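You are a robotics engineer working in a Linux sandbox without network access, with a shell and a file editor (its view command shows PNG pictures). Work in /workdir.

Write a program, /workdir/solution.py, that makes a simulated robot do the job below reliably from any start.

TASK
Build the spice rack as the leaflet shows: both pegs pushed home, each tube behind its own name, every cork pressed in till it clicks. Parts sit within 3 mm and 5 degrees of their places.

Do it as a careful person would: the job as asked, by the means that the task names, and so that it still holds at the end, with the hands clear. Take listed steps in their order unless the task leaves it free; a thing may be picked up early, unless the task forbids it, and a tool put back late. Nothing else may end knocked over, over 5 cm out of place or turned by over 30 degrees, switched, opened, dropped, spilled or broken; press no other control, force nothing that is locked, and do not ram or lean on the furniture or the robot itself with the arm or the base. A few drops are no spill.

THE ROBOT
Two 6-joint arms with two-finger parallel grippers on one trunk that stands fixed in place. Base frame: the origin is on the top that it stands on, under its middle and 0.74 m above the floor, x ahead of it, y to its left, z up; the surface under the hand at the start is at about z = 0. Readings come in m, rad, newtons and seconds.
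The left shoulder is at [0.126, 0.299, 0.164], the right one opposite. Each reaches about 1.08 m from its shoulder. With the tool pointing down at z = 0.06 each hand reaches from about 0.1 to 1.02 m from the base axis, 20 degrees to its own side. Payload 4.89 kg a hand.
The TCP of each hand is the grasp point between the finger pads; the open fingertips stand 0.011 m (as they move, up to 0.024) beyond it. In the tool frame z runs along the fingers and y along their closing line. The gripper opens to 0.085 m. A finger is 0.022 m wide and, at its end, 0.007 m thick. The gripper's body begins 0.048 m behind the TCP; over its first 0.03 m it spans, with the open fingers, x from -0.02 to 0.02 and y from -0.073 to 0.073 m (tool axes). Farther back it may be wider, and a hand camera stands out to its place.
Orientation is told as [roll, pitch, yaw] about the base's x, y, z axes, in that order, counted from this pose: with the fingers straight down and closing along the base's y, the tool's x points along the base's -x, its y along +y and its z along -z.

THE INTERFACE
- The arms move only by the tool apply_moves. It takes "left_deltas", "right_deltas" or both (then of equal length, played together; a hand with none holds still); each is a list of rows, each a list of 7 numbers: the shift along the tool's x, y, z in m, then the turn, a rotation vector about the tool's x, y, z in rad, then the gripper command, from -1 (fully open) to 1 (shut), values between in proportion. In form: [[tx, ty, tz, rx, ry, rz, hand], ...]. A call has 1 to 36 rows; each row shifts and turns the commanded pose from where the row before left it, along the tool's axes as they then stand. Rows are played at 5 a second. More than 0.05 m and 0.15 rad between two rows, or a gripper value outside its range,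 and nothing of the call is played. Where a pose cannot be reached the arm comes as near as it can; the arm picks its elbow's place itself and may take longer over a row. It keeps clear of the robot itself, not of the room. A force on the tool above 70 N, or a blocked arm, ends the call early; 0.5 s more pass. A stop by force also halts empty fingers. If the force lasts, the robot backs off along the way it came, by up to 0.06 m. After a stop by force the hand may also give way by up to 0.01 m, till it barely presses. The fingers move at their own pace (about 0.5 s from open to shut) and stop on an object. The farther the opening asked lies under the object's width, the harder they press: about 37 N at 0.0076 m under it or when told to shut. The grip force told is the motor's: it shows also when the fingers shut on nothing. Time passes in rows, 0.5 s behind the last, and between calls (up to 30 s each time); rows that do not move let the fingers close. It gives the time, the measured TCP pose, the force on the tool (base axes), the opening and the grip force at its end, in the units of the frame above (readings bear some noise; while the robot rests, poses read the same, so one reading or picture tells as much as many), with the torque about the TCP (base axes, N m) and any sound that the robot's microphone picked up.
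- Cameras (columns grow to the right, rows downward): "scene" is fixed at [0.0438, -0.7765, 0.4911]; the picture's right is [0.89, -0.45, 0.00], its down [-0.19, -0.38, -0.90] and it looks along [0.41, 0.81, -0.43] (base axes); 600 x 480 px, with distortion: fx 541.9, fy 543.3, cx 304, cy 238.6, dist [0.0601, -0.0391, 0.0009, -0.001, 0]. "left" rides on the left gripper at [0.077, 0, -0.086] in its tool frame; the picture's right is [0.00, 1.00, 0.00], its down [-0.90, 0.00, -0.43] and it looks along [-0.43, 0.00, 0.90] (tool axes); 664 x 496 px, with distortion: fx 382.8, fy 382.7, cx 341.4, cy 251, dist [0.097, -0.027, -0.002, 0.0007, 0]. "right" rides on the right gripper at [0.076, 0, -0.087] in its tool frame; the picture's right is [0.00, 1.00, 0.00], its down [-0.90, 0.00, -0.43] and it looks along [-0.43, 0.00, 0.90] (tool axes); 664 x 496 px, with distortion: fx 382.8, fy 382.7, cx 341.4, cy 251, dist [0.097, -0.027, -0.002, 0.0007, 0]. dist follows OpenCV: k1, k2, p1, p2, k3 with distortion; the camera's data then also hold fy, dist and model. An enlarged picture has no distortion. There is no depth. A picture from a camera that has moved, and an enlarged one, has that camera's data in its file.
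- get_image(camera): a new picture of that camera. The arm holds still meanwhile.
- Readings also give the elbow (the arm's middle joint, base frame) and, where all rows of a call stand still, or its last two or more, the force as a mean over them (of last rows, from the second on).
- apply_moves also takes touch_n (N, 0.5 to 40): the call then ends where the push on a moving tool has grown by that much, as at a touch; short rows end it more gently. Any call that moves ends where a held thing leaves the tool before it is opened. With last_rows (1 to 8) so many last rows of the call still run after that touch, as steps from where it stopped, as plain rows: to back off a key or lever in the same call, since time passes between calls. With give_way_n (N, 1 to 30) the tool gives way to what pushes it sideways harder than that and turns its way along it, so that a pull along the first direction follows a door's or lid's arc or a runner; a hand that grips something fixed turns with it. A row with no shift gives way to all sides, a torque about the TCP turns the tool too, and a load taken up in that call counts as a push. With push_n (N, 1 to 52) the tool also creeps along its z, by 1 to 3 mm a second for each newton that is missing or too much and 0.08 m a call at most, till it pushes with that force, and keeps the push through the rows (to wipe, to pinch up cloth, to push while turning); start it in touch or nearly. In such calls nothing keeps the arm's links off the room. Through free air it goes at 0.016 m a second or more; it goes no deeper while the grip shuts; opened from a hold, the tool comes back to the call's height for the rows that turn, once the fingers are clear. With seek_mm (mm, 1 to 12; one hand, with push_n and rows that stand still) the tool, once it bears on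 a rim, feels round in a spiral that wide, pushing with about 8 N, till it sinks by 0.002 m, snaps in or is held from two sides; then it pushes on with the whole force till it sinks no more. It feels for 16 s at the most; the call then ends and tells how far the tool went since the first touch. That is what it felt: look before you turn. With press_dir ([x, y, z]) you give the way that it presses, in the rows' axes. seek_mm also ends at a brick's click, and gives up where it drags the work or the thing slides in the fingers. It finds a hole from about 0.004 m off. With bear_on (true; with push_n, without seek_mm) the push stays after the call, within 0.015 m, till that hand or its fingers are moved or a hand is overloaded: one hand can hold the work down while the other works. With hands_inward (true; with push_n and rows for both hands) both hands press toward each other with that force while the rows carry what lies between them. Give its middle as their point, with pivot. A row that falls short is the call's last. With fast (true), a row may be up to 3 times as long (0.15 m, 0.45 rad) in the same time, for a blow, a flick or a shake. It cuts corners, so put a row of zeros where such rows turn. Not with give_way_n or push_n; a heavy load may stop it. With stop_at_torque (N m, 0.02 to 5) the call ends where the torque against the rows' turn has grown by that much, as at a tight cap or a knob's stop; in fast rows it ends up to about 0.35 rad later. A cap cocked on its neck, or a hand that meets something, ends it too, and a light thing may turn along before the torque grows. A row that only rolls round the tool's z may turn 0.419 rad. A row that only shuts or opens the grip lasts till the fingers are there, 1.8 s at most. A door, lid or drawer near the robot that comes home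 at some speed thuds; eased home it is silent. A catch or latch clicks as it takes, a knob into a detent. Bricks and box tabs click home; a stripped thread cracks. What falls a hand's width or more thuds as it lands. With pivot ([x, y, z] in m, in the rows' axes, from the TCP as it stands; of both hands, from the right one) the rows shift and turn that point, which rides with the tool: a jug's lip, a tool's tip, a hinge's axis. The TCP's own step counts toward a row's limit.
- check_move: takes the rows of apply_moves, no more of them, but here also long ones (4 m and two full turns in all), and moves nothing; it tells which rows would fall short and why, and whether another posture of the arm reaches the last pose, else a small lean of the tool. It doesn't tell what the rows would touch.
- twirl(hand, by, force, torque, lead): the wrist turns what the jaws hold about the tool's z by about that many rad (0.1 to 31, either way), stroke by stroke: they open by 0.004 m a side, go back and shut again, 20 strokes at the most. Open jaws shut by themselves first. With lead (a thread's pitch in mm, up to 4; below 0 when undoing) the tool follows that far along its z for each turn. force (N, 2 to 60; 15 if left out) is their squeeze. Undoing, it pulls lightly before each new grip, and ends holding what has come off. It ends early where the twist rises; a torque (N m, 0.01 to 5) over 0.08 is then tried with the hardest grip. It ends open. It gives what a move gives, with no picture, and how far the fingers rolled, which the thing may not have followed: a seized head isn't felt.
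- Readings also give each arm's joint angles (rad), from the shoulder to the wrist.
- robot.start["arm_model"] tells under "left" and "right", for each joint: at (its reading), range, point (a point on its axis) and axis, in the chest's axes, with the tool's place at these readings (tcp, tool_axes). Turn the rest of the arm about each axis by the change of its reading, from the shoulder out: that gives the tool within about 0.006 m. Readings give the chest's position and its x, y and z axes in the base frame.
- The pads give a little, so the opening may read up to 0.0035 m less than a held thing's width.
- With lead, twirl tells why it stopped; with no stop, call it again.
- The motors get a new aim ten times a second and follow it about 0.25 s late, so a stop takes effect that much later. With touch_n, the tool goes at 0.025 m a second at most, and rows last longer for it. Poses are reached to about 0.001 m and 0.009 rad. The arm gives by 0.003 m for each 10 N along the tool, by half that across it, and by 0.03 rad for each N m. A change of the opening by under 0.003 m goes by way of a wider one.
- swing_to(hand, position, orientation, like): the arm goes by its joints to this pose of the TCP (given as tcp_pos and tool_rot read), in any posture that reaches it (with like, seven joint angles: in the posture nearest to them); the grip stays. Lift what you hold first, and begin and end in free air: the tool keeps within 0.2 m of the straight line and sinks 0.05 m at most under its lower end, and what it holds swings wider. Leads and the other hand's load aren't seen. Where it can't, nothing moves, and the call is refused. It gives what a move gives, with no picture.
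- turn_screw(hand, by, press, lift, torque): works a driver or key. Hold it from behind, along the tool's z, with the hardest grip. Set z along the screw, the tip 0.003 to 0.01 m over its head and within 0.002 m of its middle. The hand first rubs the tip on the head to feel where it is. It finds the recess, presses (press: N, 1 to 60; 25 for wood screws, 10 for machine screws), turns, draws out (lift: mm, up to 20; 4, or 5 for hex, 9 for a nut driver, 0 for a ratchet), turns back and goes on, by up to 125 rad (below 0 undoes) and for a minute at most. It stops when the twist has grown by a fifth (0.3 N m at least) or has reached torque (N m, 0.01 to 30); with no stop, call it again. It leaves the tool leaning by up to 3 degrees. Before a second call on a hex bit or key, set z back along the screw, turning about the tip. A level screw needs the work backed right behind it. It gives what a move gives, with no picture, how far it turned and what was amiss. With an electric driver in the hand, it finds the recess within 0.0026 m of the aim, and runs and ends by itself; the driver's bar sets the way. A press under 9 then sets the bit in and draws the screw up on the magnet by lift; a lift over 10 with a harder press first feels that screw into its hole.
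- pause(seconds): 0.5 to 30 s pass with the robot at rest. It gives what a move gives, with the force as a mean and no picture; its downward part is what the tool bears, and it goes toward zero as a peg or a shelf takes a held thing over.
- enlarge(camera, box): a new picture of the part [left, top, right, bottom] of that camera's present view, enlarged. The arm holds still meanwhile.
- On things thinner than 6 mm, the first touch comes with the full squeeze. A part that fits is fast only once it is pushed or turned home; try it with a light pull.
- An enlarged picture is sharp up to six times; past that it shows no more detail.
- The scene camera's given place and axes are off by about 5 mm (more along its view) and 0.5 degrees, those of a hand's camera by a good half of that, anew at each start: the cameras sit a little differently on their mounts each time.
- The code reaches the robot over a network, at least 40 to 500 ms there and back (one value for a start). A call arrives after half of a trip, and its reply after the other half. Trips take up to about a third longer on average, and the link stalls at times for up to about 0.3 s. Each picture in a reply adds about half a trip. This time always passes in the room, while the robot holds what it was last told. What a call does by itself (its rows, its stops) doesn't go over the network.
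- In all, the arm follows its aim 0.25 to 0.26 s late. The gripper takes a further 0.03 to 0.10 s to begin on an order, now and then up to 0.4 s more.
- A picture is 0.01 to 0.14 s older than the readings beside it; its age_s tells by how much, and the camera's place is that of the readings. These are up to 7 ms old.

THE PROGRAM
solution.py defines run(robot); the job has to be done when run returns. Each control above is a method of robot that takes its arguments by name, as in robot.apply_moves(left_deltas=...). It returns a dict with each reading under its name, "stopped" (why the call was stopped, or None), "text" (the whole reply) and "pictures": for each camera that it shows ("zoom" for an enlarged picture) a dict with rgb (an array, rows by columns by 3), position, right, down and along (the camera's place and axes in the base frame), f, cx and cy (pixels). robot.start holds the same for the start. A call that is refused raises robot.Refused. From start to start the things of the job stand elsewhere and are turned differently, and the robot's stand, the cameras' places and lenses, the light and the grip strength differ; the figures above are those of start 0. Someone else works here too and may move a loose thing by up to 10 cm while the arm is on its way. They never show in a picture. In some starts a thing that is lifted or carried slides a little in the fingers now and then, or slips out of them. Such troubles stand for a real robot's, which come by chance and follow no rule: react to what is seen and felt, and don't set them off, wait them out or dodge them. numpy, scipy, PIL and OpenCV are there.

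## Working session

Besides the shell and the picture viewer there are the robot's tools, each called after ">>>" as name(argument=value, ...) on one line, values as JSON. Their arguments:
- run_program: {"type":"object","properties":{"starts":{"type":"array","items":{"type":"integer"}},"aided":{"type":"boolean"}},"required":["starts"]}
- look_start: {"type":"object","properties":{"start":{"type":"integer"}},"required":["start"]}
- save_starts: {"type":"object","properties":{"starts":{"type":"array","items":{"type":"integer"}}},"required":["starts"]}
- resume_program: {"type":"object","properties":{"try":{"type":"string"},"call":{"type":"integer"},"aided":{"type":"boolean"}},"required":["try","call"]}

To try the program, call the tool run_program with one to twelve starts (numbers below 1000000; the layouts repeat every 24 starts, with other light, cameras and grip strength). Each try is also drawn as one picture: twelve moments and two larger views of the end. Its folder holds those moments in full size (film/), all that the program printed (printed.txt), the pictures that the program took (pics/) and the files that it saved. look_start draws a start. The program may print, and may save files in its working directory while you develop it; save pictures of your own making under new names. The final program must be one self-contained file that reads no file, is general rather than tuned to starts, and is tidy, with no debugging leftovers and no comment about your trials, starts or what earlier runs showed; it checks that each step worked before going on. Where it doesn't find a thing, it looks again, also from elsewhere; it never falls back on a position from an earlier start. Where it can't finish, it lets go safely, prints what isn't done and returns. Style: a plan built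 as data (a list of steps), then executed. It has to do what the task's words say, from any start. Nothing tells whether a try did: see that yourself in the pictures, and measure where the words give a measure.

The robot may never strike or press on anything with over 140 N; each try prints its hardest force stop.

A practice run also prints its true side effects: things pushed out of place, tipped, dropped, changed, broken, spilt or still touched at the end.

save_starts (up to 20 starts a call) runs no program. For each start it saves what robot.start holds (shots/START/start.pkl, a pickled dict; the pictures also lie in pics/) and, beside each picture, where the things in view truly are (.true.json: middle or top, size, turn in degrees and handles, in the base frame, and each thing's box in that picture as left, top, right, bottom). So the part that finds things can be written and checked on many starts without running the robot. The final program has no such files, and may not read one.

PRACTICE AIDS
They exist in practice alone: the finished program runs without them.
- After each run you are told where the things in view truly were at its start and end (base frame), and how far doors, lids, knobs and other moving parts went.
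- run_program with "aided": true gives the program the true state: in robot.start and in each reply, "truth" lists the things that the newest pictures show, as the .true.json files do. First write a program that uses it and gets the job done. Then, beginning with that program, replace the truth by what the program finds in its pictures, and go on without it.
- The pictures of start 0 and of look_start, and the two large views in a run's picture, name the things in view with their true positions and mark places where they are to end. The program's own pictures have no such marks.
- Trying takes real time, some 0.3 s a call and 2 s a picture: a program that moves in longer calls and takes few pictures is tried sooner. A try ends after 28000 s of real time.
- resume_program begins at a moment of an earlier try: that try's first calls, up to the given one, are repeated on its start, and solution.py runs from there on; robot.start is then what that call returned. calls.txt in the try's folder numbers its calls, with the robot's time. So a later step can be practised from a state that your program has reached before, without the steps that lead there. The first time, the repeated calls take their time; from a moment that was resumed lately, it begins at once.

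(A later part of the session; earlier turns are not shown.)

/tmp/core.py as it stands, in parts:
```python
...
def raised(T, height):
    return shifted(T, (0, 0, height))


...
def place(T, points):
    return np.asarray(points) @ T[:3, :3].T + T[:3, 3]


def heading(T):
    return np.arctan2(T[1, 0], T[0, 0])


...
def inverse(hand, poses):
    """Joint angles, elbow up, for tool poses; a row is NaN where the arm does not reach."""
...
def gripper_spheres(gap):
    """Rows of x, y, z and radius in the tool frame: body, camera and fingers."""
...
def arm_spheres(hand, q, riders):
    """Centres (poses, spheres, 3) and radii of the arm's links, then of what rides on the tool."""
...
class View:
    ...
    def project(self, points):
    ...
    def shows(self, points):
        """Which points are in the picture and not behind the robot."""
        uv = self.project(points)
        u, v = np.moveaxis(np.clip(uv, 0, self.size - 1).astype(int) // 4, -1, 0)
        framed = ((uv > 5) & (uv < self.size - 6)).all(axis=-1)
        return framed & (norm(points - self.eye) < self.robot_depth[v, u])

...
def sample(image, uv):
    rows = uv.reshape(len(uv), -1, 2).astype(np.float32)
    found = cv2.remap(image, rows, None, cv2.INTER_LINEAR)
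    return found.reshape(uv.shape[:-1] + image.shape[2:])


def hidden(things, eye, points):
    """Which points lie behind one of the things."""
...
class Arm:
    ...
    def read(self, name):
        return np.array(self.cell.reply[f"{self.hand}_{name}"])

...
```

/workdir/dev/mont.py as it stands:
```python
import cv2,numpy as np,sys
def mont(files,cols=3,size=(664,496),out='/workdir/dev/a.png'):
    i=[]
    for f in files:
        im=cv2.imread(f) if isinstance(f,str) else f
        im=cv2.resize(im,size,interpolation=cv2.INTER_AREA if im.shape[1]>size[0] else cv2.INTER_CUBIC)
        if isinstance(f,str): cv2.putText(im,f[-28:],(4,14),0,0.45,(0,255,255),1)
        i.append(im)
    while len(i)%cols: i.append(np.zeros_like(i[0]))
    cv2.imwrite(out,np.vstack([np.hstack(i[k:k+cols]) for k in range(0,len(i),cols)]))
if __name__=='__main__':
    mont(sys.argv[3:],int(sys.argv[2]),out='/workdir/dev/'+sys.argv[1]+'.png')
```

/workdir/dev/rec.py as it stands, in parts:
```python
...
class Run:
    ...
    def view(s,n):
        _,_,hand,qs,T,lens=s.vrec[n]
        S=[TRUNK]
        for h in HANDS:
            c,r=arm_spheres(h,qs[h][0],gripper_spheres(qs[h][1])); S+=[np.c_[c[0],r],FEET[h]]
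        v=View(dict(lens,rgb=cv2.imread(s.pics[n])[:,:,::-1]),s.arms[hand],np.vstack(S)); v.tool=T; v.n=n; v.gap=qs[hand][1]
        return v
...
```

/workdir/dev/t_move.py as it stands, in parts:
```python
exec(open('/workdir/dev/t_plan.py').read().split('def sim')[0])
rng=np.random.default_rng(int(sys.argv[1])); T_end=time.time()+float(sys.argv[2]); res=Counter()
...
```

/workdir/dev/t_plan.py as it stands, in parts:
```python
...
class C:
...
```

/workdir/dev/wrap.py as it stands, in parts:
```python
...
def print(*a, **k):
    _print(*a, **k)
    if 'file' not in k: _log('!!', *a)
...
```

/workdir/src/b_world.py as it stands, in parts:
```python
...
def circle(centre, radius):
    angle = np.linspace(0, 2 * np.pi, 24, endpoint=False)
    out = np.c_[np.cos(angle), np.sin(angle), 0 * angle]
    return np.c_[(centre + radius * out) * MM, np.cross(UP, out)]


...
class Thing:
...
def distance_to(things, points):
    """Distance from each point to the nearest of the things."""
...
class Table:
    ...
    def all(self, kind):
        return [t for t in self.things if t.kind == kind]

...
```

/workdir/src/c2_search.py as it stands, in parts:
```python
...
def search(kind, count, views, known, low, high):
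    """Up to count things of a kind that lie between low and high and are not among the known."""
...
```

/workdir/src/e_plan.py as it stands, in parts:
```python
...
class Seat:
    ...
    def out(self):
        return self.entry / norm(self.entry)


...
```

View /workdir/dev/a.png

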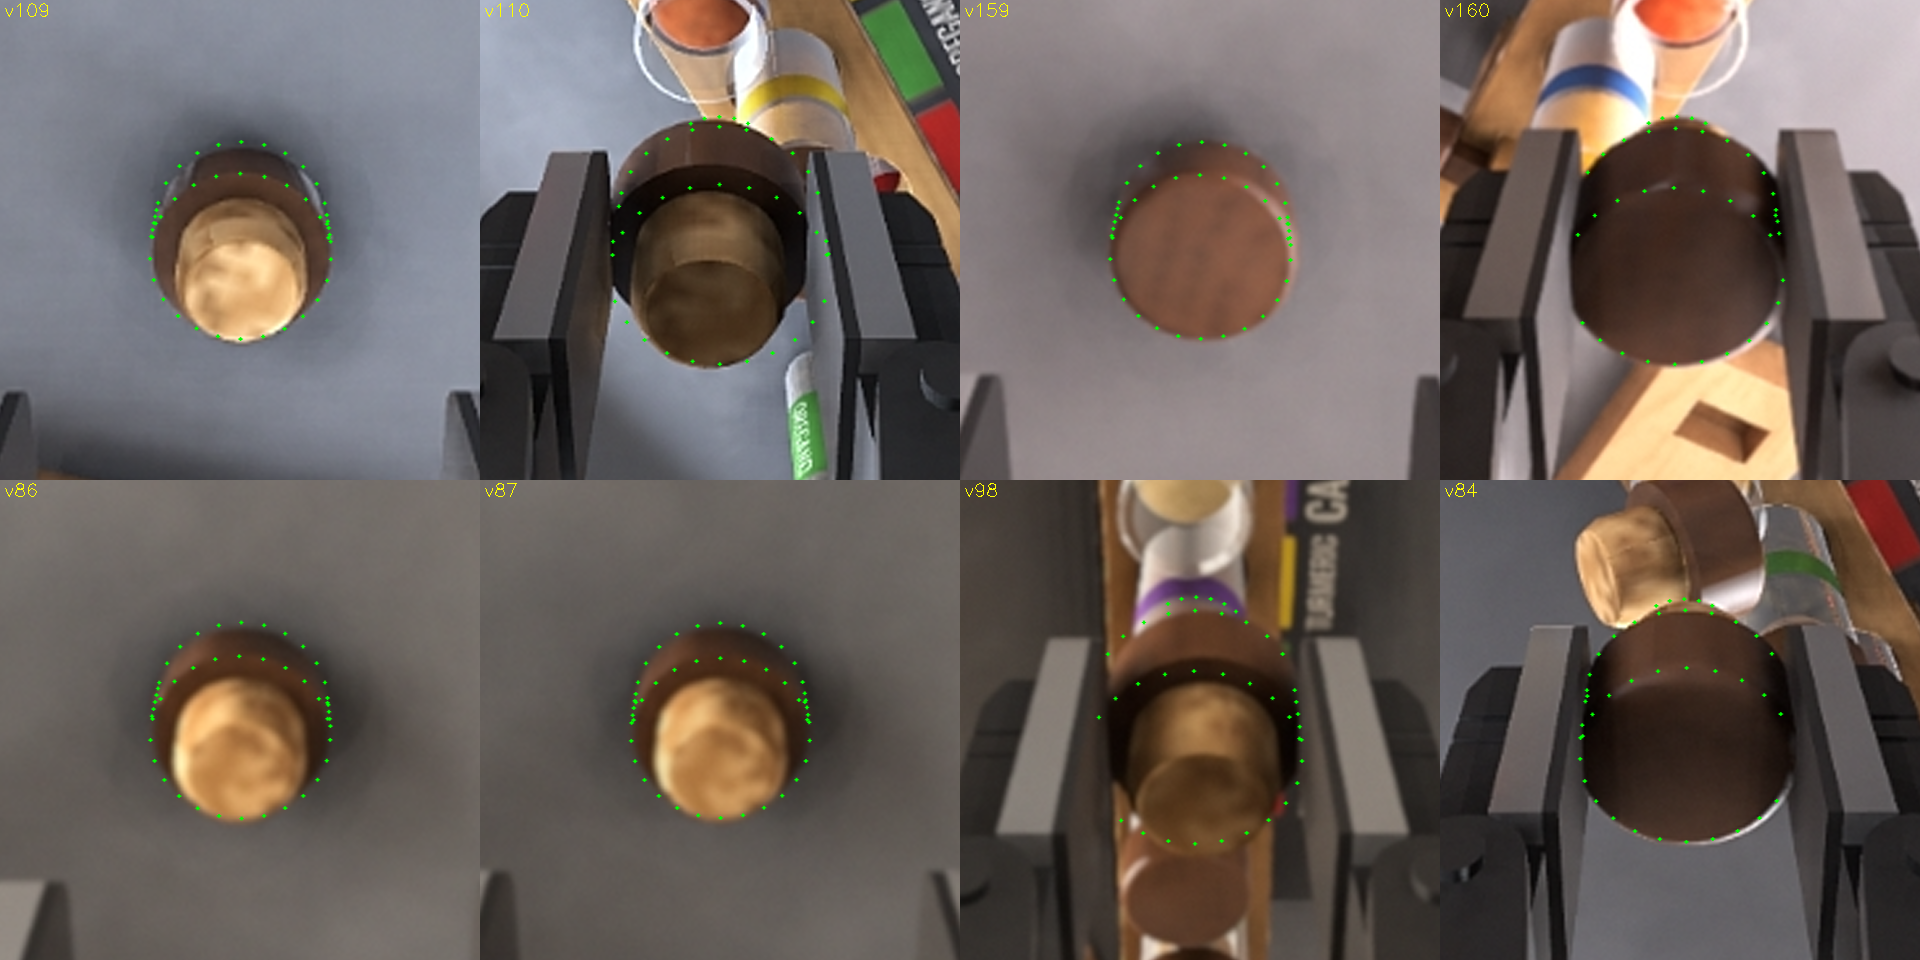

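```bash
cd /workdir; for s in 123 124 125 127 128 129 130 131 132 133; do awk -v s=$s '/INJECT/{printf "%s %s", s, substr($0,10); inj=1; next} inj&&/^stock/{match($0,/cork.: [0-9]/); c=substr($0,RSTART,RLENGTH); printf " | %s", c} inj&&/^pick/{print " -> "substr($0,1,62); inj=0} inj&&/^==/{print " -> (seat)"; inj=0}' runs/025_start$s/log.txt | grep -v "tube [0-9] row" | cut -c1-200; done
cat > /tmp/t2.py <<'E'
import sys; sys.path.insert(0,'/workdir/dev')
from rec import *
SKIN=np.vstack([np.c_[circle((0,0,z),r)[::2,:3],np.full(12,p)] for z,r,p in ((-0.1,4,1),(6,9.6,1),(18.5,13,-1),(25.1,8,-1),(25.1,3,-1))])
def mis(c,view,around):
    P=place(c.T,SKIN[:,:3]); sh=view.shows(P)&~hidden(around+[c],view.eye,P)
    if not sh.any(): return 0,0
    g=(sample(view.tone,view.project(P[sh]))-view.table_tone)[:,2]
    return np.mean(g*SKIN[sh,3]<-0.02), np.median(g[SKIN[sh,3]<0])
for d in sorted(glob.glob('runs/02[45]*')):
    R=Run(d[5:]); seen=set(); out={}
    for f in R.fits:
        if f[2]=='cork' and len(f[5])==1 and (f[5][0],f[1]) not in seen and f[9]>.45:
            seen.add((f[5][0],f[1]))
            if len(out.get(f[1],[]))<14:
                m,g=mis(Thing('cork',f[4]),R.view(f[5][0]),[Thing(k,T) for k,T in f[8]]); out.setdefault(f[1],[]).append((f[5][0],m,g))
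    print(d[5:],' ; '.join(f"{k[-4:]} g{np.median([x[2] for x in v]):.2f} "+' '.join(f'v{n}:{m:.2f}' for n,m,g in v if m>.04) for k,v in out.items()),flush=True)
E
python3 /tmp/t2.py
```

```text
123  rail row 2/9 at [391. 110. 111.] | cork': 7 -> pick rail  at [391.7 110.5   7. ] left cost 0.3 lean 0 call 11
123  cork 4 row 5/17 at [ 350. -220.  159.] | cork': 7 -> pick cork  at [ 339.  -211.7   12.5] right cost 0.2 lean 0 cal
123  cork 6 row 10/16 at [333. -94. 220.] | cork': 6 -> pick cork  at [ 140.7 -230.8   12.5] left cost 0.7 lean 0 call
124  upright 2 row 15/20 at [ 298. -179.  191.] | cork': 7 -> pick upright  at [ 371.2 -178.6   22. ] right cost 5.6 lean 90
124  cork 1 row 7/12 at [350.  76. 197.] | cork': 7 -> pick cork  at [ 447.  -147.6   12.5] left cost 0.2 lean 0 call
124  cork 4 row 13/18 at [286. -21. 260.] | cork': 7 -> pick cork  at [388.5  51.3  12.5] right cost 0.2 lean 0 call 8
125  peg 1 row 8/12 at [316. 248. 177.] | cork': 7 -> pick peg  at [473.1 -12.3   8. ] right cost 1.3 lean 0 call 14
125  cork 1 row 2/18 at [ 342. -182.  127.] | cork': 7 -> pick cork  at [ 538.1 -152.2   12.5] right cost 0.2 lean 0 cal
125  cork 5 row 9/15 at [296.  58. 251.] | cork': 7 -> pick cork  at [  71.3 -103.9   12.5] left cost 0.8 lean 0 call
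127  peg 2 row 4/14 at [ 296. -241.  140.] | cork': 7 -> pick peg  at [ 319.6 -240.3    8. ] left cost 1.1 lean 0 call 
127  cork 1 row 7/18 at [308. -71. 189.] | cork': 7 -> pick cork  at [ 530.  -264.9   12.5] right cost 0.2 lean 0 cal
127  cork 6 row 13/25 at [217.  -3. 211.] | cork': 7 -> pick cork  at [160.2  25.3  12.6] left cost 3.8 lean 45 call 6
128  upright 1 row 2/24 at [ 358. -142.  140.] | cork': 7 -> pick upright  at [ 206.4 -166.5   50.5] right cost 0.1 lean 0 
128  cork 4 row 7/15 at [253. 123. 211.] | cork': 6 -> pick cork  at [ 361.3 -200.2   12.5] left cost 0.3 lean 0 call
128  cork 7 row 7/16 at [222. -71. 199.] | cork': 7 -> pick cork  at [236.4 -71.9  12.5] right cost 0.9 lean 8 call 7
129  rail row 2/11 at [402.  92. 111.] | cork': 7 -> pick rail  at [402.9  92.1   7. ] left cost 0.3 lean 0 call 11
129  cork 5 row 7/14 at [244.  17. 230.] | cork': 7 -> pick cork  at [ 289.8 -322.    12.5] left cost 0.2 lean 0 call
130  peg 2 row 2/13 at [470. -71. 126.] | cork': 7 -> pick peg  at [491.4 -74.5   8. ] right cost 0.6 lean 0 call 17
130  cork 2 row 12/20 at [323.  20. 257.] | cork': 7 -> pick cork  at [ 506.4 -157.3   12.5] left cost 0.2 lean 0 call
130  cork 5 row 5/17 at [ 405. -358.  151.] | cork': 7 -> pick cork  at [ 422.2 -413.5   12.6] right cost 1.4 lean 15 ca
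131  rail row 4/10 at [392.   7. 140.] | cork': 7 -> pick rail  at [391.5   5.    7. ] left cost 0.3 lean 0 call 15
131  cork 3 row 9/19 at [ 316. -108.  232.] | cork': 7 -> pick cork  at [  75.5 -240.8   12.5] left cost 0.8 lean 0 call
131  cork 5 row 15/17 at [292. -44. 221.] | cork': 7 -> pick cork  at [145.2  92.9  12.5] right cost 0.3 lean 0 call 5
132  peg 2 row 7/20 at [450. -20. 152.] | cork': 7 -> pick peg  at [456.7  50.7   8. ] right cost 0.9 lean 0 call 16
132  cork 6 row 8/16 at [ 356. -263.  185.] | cork': 7 -> pick cork  at [ 332.9 -378.7   12.5] right cost 0.3 lean 0 cal
133  peg 1 row 9/22 at [474. -46. 187.] | cork': 7 -> pick peg  at [474.5 -19.3   8. ] right cost 0.6 lean 0 call 16
133  cork 3 row 11/14 at [197. 123. 231.] | cork': 6 -> pick cork  at [ 277.3 -201.    12.5] left cost 0.2 lean 0 call
133  cork 4 row 17/21 at [185.  94. 239.] | cork': 6 -> pick cork  at [197.5  22.2  12.5] left cost 0.2 lean 0 call 77
024_start121 pick g-0.03  ; hold g-0.02 v84:0.09 ; _out g-0.03 
024_start126 pick g-0.03 v72:0.09 ; hold g-0.03 v55:0.06 v73:0.09 ; _out g-0.04 
024_start134 pick g-0.03  ; hold g-0.03 v75:0.06 ; _out g-0.03 
024_start136 pick g-0.03  ; hold g-0.03 v72:0.06 ; _out g-0.04 
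024_start139 
024_start141 pick g-0.03  ; hold g-0.03  ; _out g-0.04 
025_start123 part g0.08 v109:0.80 v114:0.83 v119:0.87 v125:0.77 v130:0.80 v137:0.87 v142:0.87 v147:0.81 ; hold g0.06 v110:0.72 v115:0.84 v120:0.81 v121:0.81 v126:0.84 v131:0.86 v132:0.83 v133:0.83 v138:0.84 v143:0.81 v148:0.79 ; _out g0.08 v111:0.77 v112:0.84 v113:0.84 v116:0.90 v117:0.84 v118:0.87 v122:0.90 v123:0.87 v124:0.84 v127:0.71 v128:0.71 v129:0.71
025_start124 part g-0.03 v174:0.81 v183:0.06 ; hold g-0.03 v181:0.06 v190:0.12 ; _out g-0.03 
025_start125 part g-0.04 v101:0.16 ; hold g-0.03  ; _out g-0.03 
025_start127 part g-0.04  ; hold g-0.03 v114:0.07 v118:0.11 ; _out g-0.04 
025_start128 part g0.03 v82:0.80 v86:0.80 v87:0.80 v91:0.80 v92:0.80 v96:0.80 v97:0.80 ; hold g0.07 v98:0.84 v99:0.84 v100:0.84 v101:0.79 v106:0.84 v107:0.83 v108:0.83 v109:0.81 ; _out g-0.03 
025_start129 part g-0.04  ; hold g-0.03  ; _out g-0.03 
025_start130 part g-0.04  ; hold g-0.02  ; _out g-0.04 
025_start131 part g-0.04  ; hold g-0.03  ; _out g-0.03 
025_start132 part g-0.03  ; hold g-0.03  ; _out g-0.03 
025_start133 part g-0.03 v126:0.77 v133:0.77 v140:0.77 ; hold g-0.03 v92:0.06 ; _out g0.06 v130:0.81 v131:0.81 v132:0.81 v137:0.80 v138:0.84 v139:0.77 v142:0.77 v143:0.81 v144:0.81 v148:0.77 v149:0.81 v150:0.81
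```

```bash
cd /workdir; python3 - <<'E'
import re,glob,numpy as np
from collections import defaultdict
D=defaultdict(list)
for f in sorted(glob.glob('runs/02[45]*/log.txt')):
    L=open(f).read().split('\n'); best=0; kind=None; felt=False
    for i,l in enumerate(L):
        m=re.search(r'fit stands_out (\w+) v(\S+(?: \d+,?\]?)*) s=(\S+)',l)
        if m: best=max(best,float(m[3])); kind=m[1]; multi=',' in m[2] or '[' not in m[2]
        if l.strip().startswith('short') or l.strip().startswith('pushed'): felt=True
        if l.startswith('!!') : felt=False
        if l.strip().startswith('out '):
            D[kind,felt,multi].append(best); best=0
for k,v in sorted(D.items()): print(k,len(v),np.percentile(v,[0,5,25,50,75,95,100]).round(2))
E
sed -n 690,712p runs/025_start127/log.txt | cut -c1-420; grep -n "^66[6-9]\|^67[01]" runs/025_start127/calls.txt | cut -c1-600; sed -n 429,432p runs/025_start128/log.txt | cut -c1-400
```

```text
('cork', True, False) 137 [0.54 0.58 0.65 0.68 0.7  0.75 0.78]
('peg', False, False) 7 [0.57 0.57 0.57 0.58 0.58 0.58 0.58]
('peg', True, False) 61 [0.46 0.47 0.52 0.62 0.71 0.76 0.78]
('rail', True, False) 16 [0.75 0.8  0.86 0.9  0.91 0.92 0.93]
('tube', False, False) 19 [0.   0.   0.   0.12 0.67 0.75 0.87]
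('tube', False, True) 50 [0.   0.05 0.27 0.34 0.57 0.76 0.79]
('tube', True, False) 105 [0.21 0.63 0.73 0.76 0.78 0.81 0.84]
('tube', True, True) 4 [0.27 0.27 0.28 0.29 0.31 0.37 0.38]
('upright', True, False) 33 [0.59 0.74 0.78 0.82 0.83 0.85 0.86]
   short None
   fit measure_hold cork v[120] s=0.54 d=[ 3.6 -1.1  0.   0.4  7.5  0.4]
   fit measure_hold cork v[120] s=0.53 d=[ 1.5 -1.2  2.1  0.4  7.2  0.4]
   fit measure_hold cork v[120] s=0.54 d=[ 0.6 -1.   0.8  0.  71.2 -0. ]
   fit measure_hold cork v[120] s=0.42 d=[-5.1 -1.9 -2.1 -0.4  5.4 -0.4]
   fit measure_hold cork v[120] s=0.31 d=[ -3.9   0.2  -2.3   0.  133.1  -0. ]
   fit measure_hold cork v[120] s=0.13 d=[ 0.9 -1.2  2.1  0.6 -1.3  0.6]
   fit measure_hold cork v[120] s=0.10 d=[ -7.6   0.1  -2.2   0.  175.3  -0. ]
   fit measure_hold cork v[120] s=0.13 d=[-5.7 -1.2 -2.4  0.  -1.7  0. ]
   fit measure_hold cork v[120] s=0.10 d=[-5.8 -1.1 -3.2  0.  52.4 -0. ]
   HOLD cork v120 [ 3.6 -1.1  0.   0.4  7.5  0.4]
   short None
   call 668 t=1122 left travel F=[ 0.7 -0.1 -1.1] gap=0.0262 the left forearm leant on something, up to 70 N hardest press of base, trunk or arm so far: 59 N stopped in row 19 (left hand): the arm was blocked (forearm on something outside); the commanded pose is now t
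   call 670 t=1126 left travel F=[-0.8 -0.7 -0.4] gap=0.0262 hardest press of base, trunk or arm so far: 59 N stopped in row 19 (left hand): the force on the tool passed its limit at 70 N (the readings are from after the
   call 672 t=1131 left travel F=[-0.2 -1.2  0. ] gap=0.0262 hardest press of base, trunk or arm so far: 59 N
   fit measure_hold cork v[121] s=0.62 d=[ 1.2 -0.2 -0.   0.2  6.6  0.2]
   fit measure_hold cork v[121] s=0.63 d=[ 1.8 -0.2 -0.6  0.4  5.7  0.4]
   fit measure_hold cork v[121] s=0.56 d=[ 1.9 -0.1 -0.7  0.  32.1  0. ]
   fit measure_hold cork v[121] s=0.58 d=[-5.9  0.3 -3.4  0.1 -0.4  0.1]
   fit measure_hold cork v[121] s=0.44 d=[-6.8  0.3 -3.  -0.  48.1 -0. ]
   fit measure_hold cork v[121] s=0.10 d=[-5.8  1.  -3.1  0.7 -0.5  0.7]
   fit measure_hold cork v[121] s=0.08 d=[ -6.6  -0.   -3.    0.  155.7  -0. ]
   fit measure_hold cork v[121] s=0.07 d=[ 3.1 -0.8  1.6  0.3  2.4  0.3]
666:666 1116.3 s get_image
667:667 1116.8 s check_move
668:668 1121.8 s apply_moves
669:669 1122.0 s check_move
670:670 1126.3 s apply_moves
671:671 1126.4 s check_move
   fit measure_part cork v[87] s=0.77 d=[-0.6 -0.3  0.   0.   0.   0. ]
   call 504 t=848 right pick F=[-0.6  0.3 -0.6] gap=0.0427
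   call 505 t=848 right pick F=[-1.7 -1.2  5. ] gap=0.0186 stopped in row 1 (right hand): the force on the tool passed its limit at 70 N (the readings are from after the
!! cork 5: the fingers did not shut on the cork
```

```bash
cd /workdir; grep -n "is not seen in its place" -B12 -A14 runs/025_start124/log.txt | cut -c1-200 | grep -v "fit stands_out" | head -50
```

```text
879-   call 959 t=1610 left pick F=[ 0.3 -0.7  0.5] gap=0.0418
880-   call 961 t=1613 left pick F=[0.3 0.2 1. ] gap=0.0289
881-   fit measure_hold cork v[193] s=0.64 d=[-3.4  3.1 -0.  -0.5 -4.4 -0.5]
882-   fit measure_hold cork v[193] s=0.62 d=[-2.1  3.2 -1.3 -0.4 -4.1 -0.4]
883-   fit measure_hold cork v[193] s=0.47 d=[-2.9 -0.  -2.   0.   9.3 -0. ]
884-   fit measure_hold cork v[193] s=0.65 d=[ 1.4  3.2 -4.8 -0.5 -1.6 -0.5]
885-   fit measure_hold cork v[193] s=0.39 d=[-0.5 -0.3 -4.  -0.  15.1  0. ]
886-   fit measure_hold cork v[193] s=0.51 d=[-2.5  2.1 -1.8 -0.2  5.8 -0.2]
887-   fit measure_hold cork v[193] s=0.39 d=[ 1.4  0.5  0.6  0.   6.3 -0. ]
888-   HOLD cork v193 [-3.4  3.1 -0.  -0.5 -4.4 -0.5]
889-   fit follow_rack rail v[193] s=0.68 d=[ 0.1  0.2  0.1  1.5  0.  -1.5]
890-   fit measure_seat tube v[193] s=0.43 d=[ -0.   -1.7   0.  -24.2   9.4 -24.3]
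891:!! cork 7: tube 7 is not seen in its place
892-   fit measure_hold cork v[194] s=0.59 d=[-3.7 -1.1  0.   1.1  5.4  1.3]
893-   fit measure_hold cork v[194] s=0.67 d=[-1.2  0.  -1.2  0.7 -3.1  0.7]
894-   fit measure_hold cork v[194] s=0.68 d=[ -1.5  -0.   -1.    0.  -31.    0. ]
895-   fit measure_hold cork v[194] s=0.22 d=[-6.7 -2.  -1.6  0.7  0.3  0.7]
896-   fit measure_hold cork v[194] s=0.36 d=[  -7.2   -0.4   -5.5    0.  -243.1    0. ]
897-   fit measure_hold cork v[194] s=0.28 d=[ 6.2 -2.   3.5 -1.8  0.8 -1.8]
898-   fit measure_hold cork v[194] s=0.12 d=[   4.7   -0.9    1.4    0.  -168.2    0. ]
899-   HOLD cork v194 [-1.2  0.  -1.2  0.7 -3.1  0.7]
900-   short None
901-   fit measure_hold cork v[195] s=0.65 d=[-0.6 -1.1  0.  -0.   1.1 -0. ]
902-   fit measure_hold cork v[195] s=0.75 d=[ 4.9 -2.9 -7.5  0.6  2.9  1. ]
903-   fit measure_hold cork v[195] s=0.65 d=[-1.3 -1.1  0.8  0.   6.6 -0. ]
904-   fit measure_hold cork v[195] s=0.67 d=[ 3.9 -1.1 -4.4  0.2  0.2  0.3]
905-   fit measure_hold cork v[195] s=0.63 d=[ 4.1 -1.1 -4.4 -0.  11.5 -0. ]
```

```bash
cd /workdir; sed -n 655,690p runs/025_start127/log.txt | cut -c1-200 | grep -v "fit measure_hold\|take_stock"; cat runs/025_start127/printed.txt | tail -12;  cat > /tmp/m.py <<'E'
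import sys; sys.path.insert(0,'/workdir/dev')
from rec import *
R=Run('025_start127')
for n in (118,119,120,121):
    _,_,hand,qs,T,lens=R.vrec[n]; print(n,hand,T[:3,3],T[:3,2],qs['left'][0],qs['right'][0])
st=[s for s in R.states if s[1]=='cork 6'][0]; print(st[5],st[6]); 
for k,T,n,b in st[3]:
    if k in('leaflet','plinth','holder','block'): print(k,T[:3,3],np.degrees(heading(T)))
ims=[R.view(n).rgb[:,:,::-1].astype(np.uint8) for n in (119,120,121)]
ims+=[cv2.imread(f) for f in sorted(glob.glob(R.dir+'/film/*'))[8:11]]
mont(ims,3,(664,496))
E
python3 /tmp/m.py
```

```text
   HOLD cork v116 [ 3.   0.5  0.  -0.3  4.3 -0.3]
   short None
   HOLD cork v117 [-2.3  0.3 -0.   0.3  1.3  0.2]
   short None
   HOLD cork v118 [-0.4  1.1  0.   0.5  3.4  0.5]
   short None
   HOLD cork v119 [-0.   0.1  0.   0.9  2.9  0.8]
   short None
INJECT cork 1 row 7/18 at [308. -71. 189.]
cork 1: the cork slipped out of the fingers
INJECT cork 6 row 13/25 at [217.  -3. 211.]
cork 6: the cork slipped out of the fingers
cork 6: stopped 15 mm short of its seat
cork 6: stopped 15 mm short of its seat
cork 6: no room to put the cork in that way
cork 6: tube 6 is not seen in its place
cork 6: no room to grip the cork that way
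cork 6: the cork lies another way than it seemed
The rack is built.
real 3139s cpu 89s calls 831 pics 146
118 left [ 0.41 -0.04  0.08] [-0.71 -0.   -0.71] [ 0.53  0.65  1.41  1.35  1.2  -2.75] [ 1.41 -0.14  0.59  0.44  1.58  1.41]
119 left [ 0.4  -0.03  0.08] [-0.51 -0.5  -0.7 ] [ 0.38  0.43  1.88  1.91  0.86 -2.13] [ 1.41 -0.14  0.59  0.44  1.58  1.41]
120 left [ 0.4  -0.03  0.08] [ 0.   -0.72 -0.7 ] [ 0.38  0.35  2.32  3.04  0.84 -1.06] [ 1.41 -0.14  0.59  0.44  1.58  1.41]
121 left [ 0.4  -0.04  0.08] [ 0.52  0.51 -0.69] [1.01 0.54 1.76 2.08 2.36 1.89] [ 1.41 -0.14  0.59  0.44  1.58  1.41]
[ 0.02 -0.5 ] [0.74 0.69]
plinth [ 0.27  0.11 -0.  ] -90.68313992379204
leaflet [0.53 0.1  0.  ] -88.18348711423734
block [ 0.43 -0.2   0.  ] 89.94504216465296
holder [0.35 0.42 0.  ] 78.95614652956358
```

View /workdir/dev/a.png

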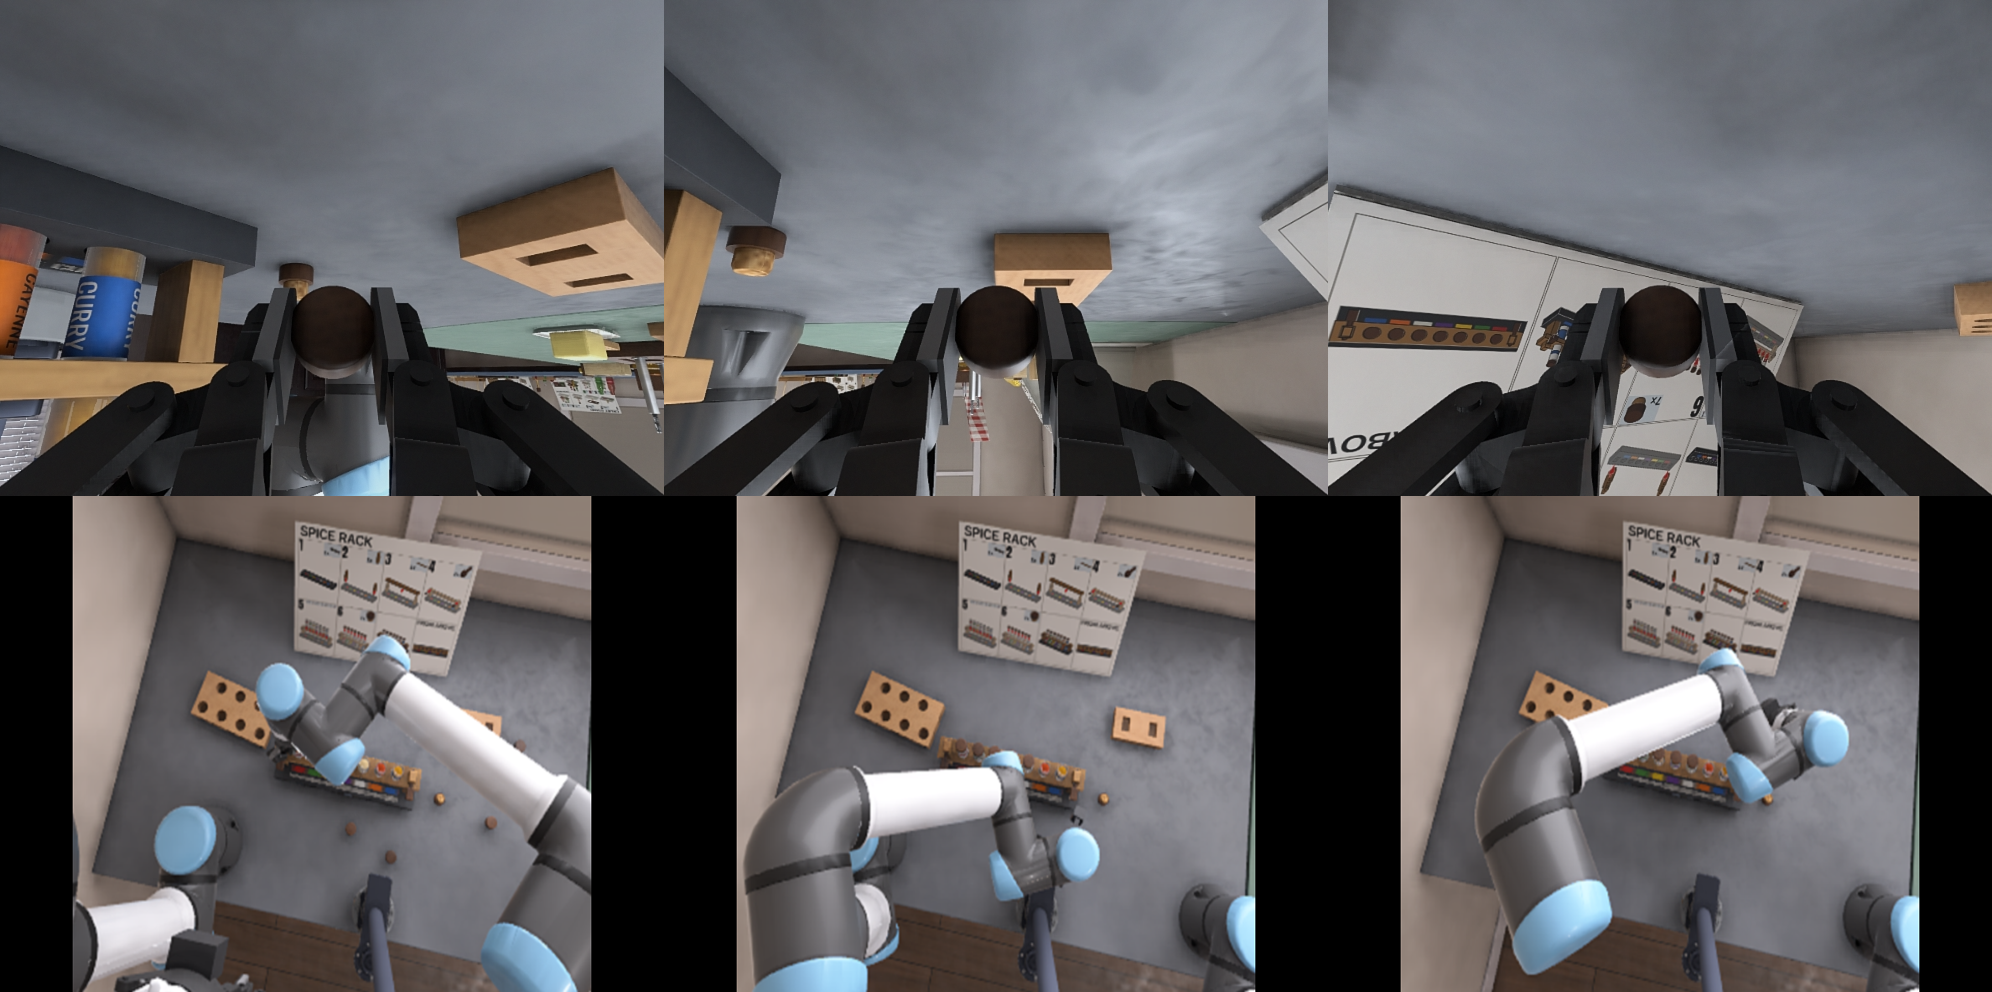

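```bash
cd /workdir; sed -n 1,30p dev/t_plan.py; cat > /tmp/m.py <<'E'
import sys; sys.path.insert(0,'/workdir/dev')
exec(open('/workdir/dev/t_plan.py').read().split('def sim')[0])
from rec import Run
np.set_printoptions(precision=3,suppress=True,linewidth=170)
R=Run('025_start127')
st=[s for s in R.states if s[1]=='cork 6'][0]
c=C(); tb=c.table; tb.things=[Thing(*t) for t in st[3]]; tb.low,tb.high=st[5],st[6]
q=R.vrec[120][3]['left'][0]; T=R.vrec[120][4]; q2=R.vrec[121][3]['left'][0]
def rep(q):
    cen,rad=arm_spheres('left',q,gripper_spheres(.026)); out=[]
    for k in ('leaflet','cork','tube','rail','upright','holder'):
        d=distance_to(tb.all(k),cen[0])-rad; out.append(f'{k}:{d.min()*1e3:.0f}@{d.argmin()}')
    print(q,' '.join(out),'first',cen[0,26])
for dz in (0,.06,.12,.18,.24,.3): rep(inverse('left',raised(T,dz))[0])
rep(q2)
E
python3 /tmp/m.py
```

```text
exec(open('/workdir/dev/off.py').read())
for f in ('d_arm','e_plan'): exec(compile(open(f'/workdir/src/{f}.py').read(),f,'exec'))
N=['red pepper','oregano','turmeric','cajun','garlic','cayenne','curry']
class C:
    def __init__(s):
        s.table=Table(); s.arms=[Arm(s,h) for h in HANDS]; s.dice=np.random.default_rng(0); s.reply={}
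        for a in s.arms: s.set(a,forward(a.hand,PARKED)[0][0]); s.reply[a.hand+'_finger_gap']=.085
    def set(s,a,T): s.reply[a.hand+'_tcp_pos']=T[:3,3]; s.reply[a.hand+'_tool_rot']=Rotation.from_matrix((T@inv(DOWN))[:3,:3]).as_euler('xyz')
    def go(s,a,T):
        try: n=len(a.route(T))
        except Trouble: n=0
        s.set(a,T); return {0:'!',3:'',4:'v'}[n]
def sim(s):
    F=pickle.load(open(f'/tmp/found{s}.pkl','rb')); c=C(); tb=c.table; tb.things=[Thing(*t) for t in F['things']]; tb.low,tb.high=F['low'],F['high']
    tb.things[0].name='plinth'; out=[]; t0=time.time()
    for t in tb.all('tube'): t.name='tube %d'%(1+N.index(min(tr(s,'tube'),key=lambda u:norm(t.T[:2,3]-u['centre'][:2]))['name'][:-5]))
    def do(st,g,seat):
        a=g.arm; r=''
        if np.abs(a.other.q-PARKED).max()>.05: r+=c.go(a.other,forward(a.other.hand,PARKED)[0][0])
        take=g.thing.T@inv(g.hold); put=seat.T@g.spin@inv(g.hold); c.reply[a.hand+'_finger_gap']=g.opening
        r+=c.go(a,backed(take,.06)).replace('!','?'); a.load,a.hold=g.thing,g.hold; c.set(a,raised(take,.03)); r+=c.go(a,shifted(put,seat.hovers[g.hover])); a.load=None; c.set(a,backed(put,.06))
        g.thing.T=seat.T
        lean=round(np.degrees(np.arccos(min(1,-g.hold[2,2]))))
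        out.append(f"{st.name[0]}{a.hand[0].upper()}{g.cost:.1f}{'/%d'%lean if lean else ''}{'n' if g.opening-g.width<.01 else ''}{'s' if st.kind=='tube' and g.spin[0,0]<.99 else ''}{r}")
    for st in PLAN:
        seat=seat_of(st,tb); L=[t for t in tb.all(st.kind) if not t.built and t.name in ('',st.name)]
        g=best_grasp(c.arms,L,seat)
        if not g:
            try: g,rp=halfway(c.arms,tb,L,seat); out.append('(stage'); do(st,g,rp); out.append(f'{rp.T[:3,3]})'); g=best_grasp(c.arms,L,seat)
            except Trouble: out.append(f'{st.name}:NONE'); L[0].T=seat.T; L[0].built=True; L[0].name=st.name; continue
[ 0.377  0.354  2.322  3.039  0.842 -1.055] leaflet:116@62 cork:19@31 tube:32@31 rail:44@44 upright:65@45 holder:142@27 first [0.358 0.294 0.212]
[ 0.377  0.193  2.284  2.84   0.842 -1.055] leaflet:146@62 cork:64@44 tube:57@44 rail:82@61 upright:85@61 holder:202@27 first [0.358 0.294 0.272]
[ 0.377  0.062  2.22   2.645  0.842 -1.055] leaflet:176@62 cork:90@43 tube:94@61 rail:120@54 upright:116@54 holder:215@0 first [0.358 0.294 0.332]
[ 0.377 -0.038  2.133  2.458  0.842 -1.055] leaflet:206@62 cork:126@43 tube:135@54 rail:169@54 upright:158@54 holder:215@0 first [0.358 0.294 0.392]
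[ 0.377 -0.106  2.027  2.283  0.842 -1.055] leaflet:236@62 cork:173@43 tube:182@54 rail:178@0 upright:188@0 holder:215@0 first [0.358 0.294 0.452]
[ 0.377 -0.147  1.902  2.118  0.842 -1.055] leaflet:267@62 cork:196@1 tube:197@1 rail:178@0 upright:188@0 holder:215@0 first [0.358 0.294 0.512]
[1.01  0.54  1.76  2.082 2.363 1.887] leaflet:128@46 cork:43@43 tube:30@62 rail:27@62 upright:23@62 holder:234@0 first [ 0.326 -0.016  0.267]
```

```bash
cd /workdir; cat > solution.py <<'E'
def run(robot):
    print(robot.start["text"][:1500])
    for c in ("scene","left","right"): robot.get_image(camera=c)
E
```

```text
(no output)
```

>>> resume_program(try="025_start127", call=668)

```text
start 127: the program ran to its end; ended at 1122 s after 3 calls; force stops 0; side effects: rack cork4 is still touched; picture: runs/026_start127/film.png
truly, at the start (base frame, m): slate plinth middle [0.265, 0.114, 0.012], turned -91.0 degrees; oak upright middle [0.308, -0.229, 0.051], turned -18.0 degrees; walnut peg middle [0.463, 0.1, 0.008], turned -31.0 degrees; oak upright middle [0.176, -0.222, 0.051], turned 25.0 degrees; walnut peg middle [0.473, 0.011, 0.008], turned 62.0 degrees; oak rail middle [0.38, 0.092, 0.007], turned -83.0 degrees; red pepper tube middle [0.32, 0.404, 0.073], turned -101.0 degrees; oregano tube middle [0.382, 0.42, 0.073], turned -101.0 degrees; turmeric tube middle [0.33, 0.457, 0.073], turned -101.0 degrees; cajun tube middle [0.392, 0.473, 0.073], turned -101.0 degrees; garlic tube middle [0.34, 0.51, 0.073], turned -101.0 degrees; cayenne tube middle [0.309, 0.351, 0.073], turned -101.0 degrees; curry tube middle [0.371, 0.367, 0.073], turned -101.0 degrees; cork stopper middle [0.254, -0.171, 0.013], turned 154.0 degrees; cork stopper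 middle [0.152, 0.081, 0.013], turned -81.0 degrees; cork stopper middle [0.53, -0.265, 0.013], turned 9.0 degrees
truly, at the end (base frame, m): slate plinth middle [0.265, 0.114, 0.012], turned -91.0 degrees; oak upright middle [0.274, -0.044, 0.061], turned 89.0 degrees; walnut peg middle [0.263, 0.272, 0.094], turned -90.0 degrees; oak upright middle [0.278, 0.272, 0.061], turned 89.0 degrees; walnut peg middle [0.26, -0.044, 0.094], turned -90.0 degrees; oak rail middle [0.276, 0.114, 0.083], turned -91.0 degrees; red pepper tube middle [0.276, 0.234, 0.079], turned -91.0 degrees; oregano tube middle [0.276, 0.193, 0.079], turned -95.0 degrees; turmeric tube middle [0.276, 0.155, 0.079], turned -87.0 degrees; cajun tube middle [0.275, 0.114, 0.079], turned -91.0 degrees; garlic tube middle [0.275, 0.075, 0.079], turned -91.0 degrees; cayenne tube middle [0.274, 0.034, 0.079], turned -90.0 degrees; curry tube middle [0.275, -0.006, 0.079], turned -90.0 degrees; cork stopper middle [0.257, -0.132, 0.013], turned -109.0 degrees; cork stopper middle [0.275, 0.114, 0.145], turned -82.0 degrees; cork stopper middle [0.276, 0.234, 0.145], turned 68.0 degrees
time_s: 1121.8
left_tcp_pos: [0.4044, -0.042, 0.1419]
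left_tool_rot: [0.009, -0.826, -0.794]
left_ft_force: [1.0, 0.6, -0.3]
left_moment: [-0.01, 0.0, 0.0]
left_finger_gap: 0.0258
left_finger_force: 23.1
left_joint angles: [0.656, 0.276, 0.0, 2.347, 3.444, 1.48, -0.094]
left_elbow: [0.1468, 0.3433, 0.5715]
right_tcp_pos: [-0.0381, -0.1932, 0.6955]
right_tool_rot: [-0.007, -0.003, 0.002]
right_ft_force: [-0.4, 0.1, -0.2]
right_moment: [-0.03, 0.01, -0.02]
right_finger_gap: 0.0425
right_finger_force: 0.1
right_joint angles: [1.412, -0.14, 0.0, 0.586, 0.44, 1.576, 1.408]
right_elbow: [0.0411, -0.4763, 0.586]
left joints allow a turn about the tool's z of: [2.967, -3.142]
the left forearm leant on something, up to 70 N
chest position: [-0.0001, 0.0, 0.164]
chest axes: [[1.0, 0.0, 0.0], [0.0, 1.0, 0.0], [0.0, 0.0, 1.0]]
hardest press of base, trunk or arm so far: 59 N
stops so far: 1
stopped in row 19 (left hand): the arm was blocked (forearm on something outside); the commanded pose is now the measured one
```

```bash
cd /workdir; ls runs/026_start127/pics; cat >> /tmp/m.py <<'E'
print('stop'); q=np.array([0.656, 0.276, 2.347, 3.444, 1.48, -0.094]); rep(q)
cen,rad=arm_spheres('left',q,gripper_spheres(.026)); print(np.c_[cen[0],rad][17:38])
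P=sorted(glob.glob('/workdir/runs/026_start127/pics/*.png'))
from mont import mont
mont(P[-3:]+[sorted(glob.glob('/workdir/runs/026_start127/film/*'))[-1]],2,(900,700))
E
python3 /tmp/m.py | tail -24
```

```text
725_scene.json
725_scene.png
726_left.json
726_left.png
727_right.json
727_right.png
[1.01  0.54  1.76  2.082 2.363 1.887] leaflet:128@46 cork:43@43 tube:30@62 rail:27@62 upright:23@62 holder:234@0 first [ 0.326 -0.016  0.267]
stop
[ 0.656  0.276  2.347  3.444  1.48  -0.094] leaflet:152@64 cork:3@43 tube:-1@43 rail:29@43 upright:66@43 holder:179@27 first [0.301 0.225 0.232]
[[0.163 0.332 0.538 0.041]
 [0.179 0.32  0.504 0.041]
 [0.194 0.308 0.47  0.041]
 [0.209 0.296 0.436 0.041]
 [0.225 0.284 0.402 0.041]
 [0.24  0.273 0.368 0.041]
 [0.255 0.261 0.334 0.041]
 [0.271 0.249 0.3   0.041]
 [0.286 0.237 0.266 0.041]
 [0.301 0.225 0.232 0.041]
 [0.314 0.241 0.232 0.042]
 [0.291 0.212 0.232 0.042]
 [0.269 0.183 0.232 0.042]
 [0.246 0.154 0.232 0.042]
 [0.224 0.125 0.232 0.042]
 [0.246 0.108 0.262 0.042]
 [0.265 0.093 0.287 0.042]
 [0.283 0.079 0.313 0.042]
 [0.268 0.093 0.319 0.042]
 [0.288 0.073 0.292 0.042]
 [0.309 0.052 0.265 0.042]]
```

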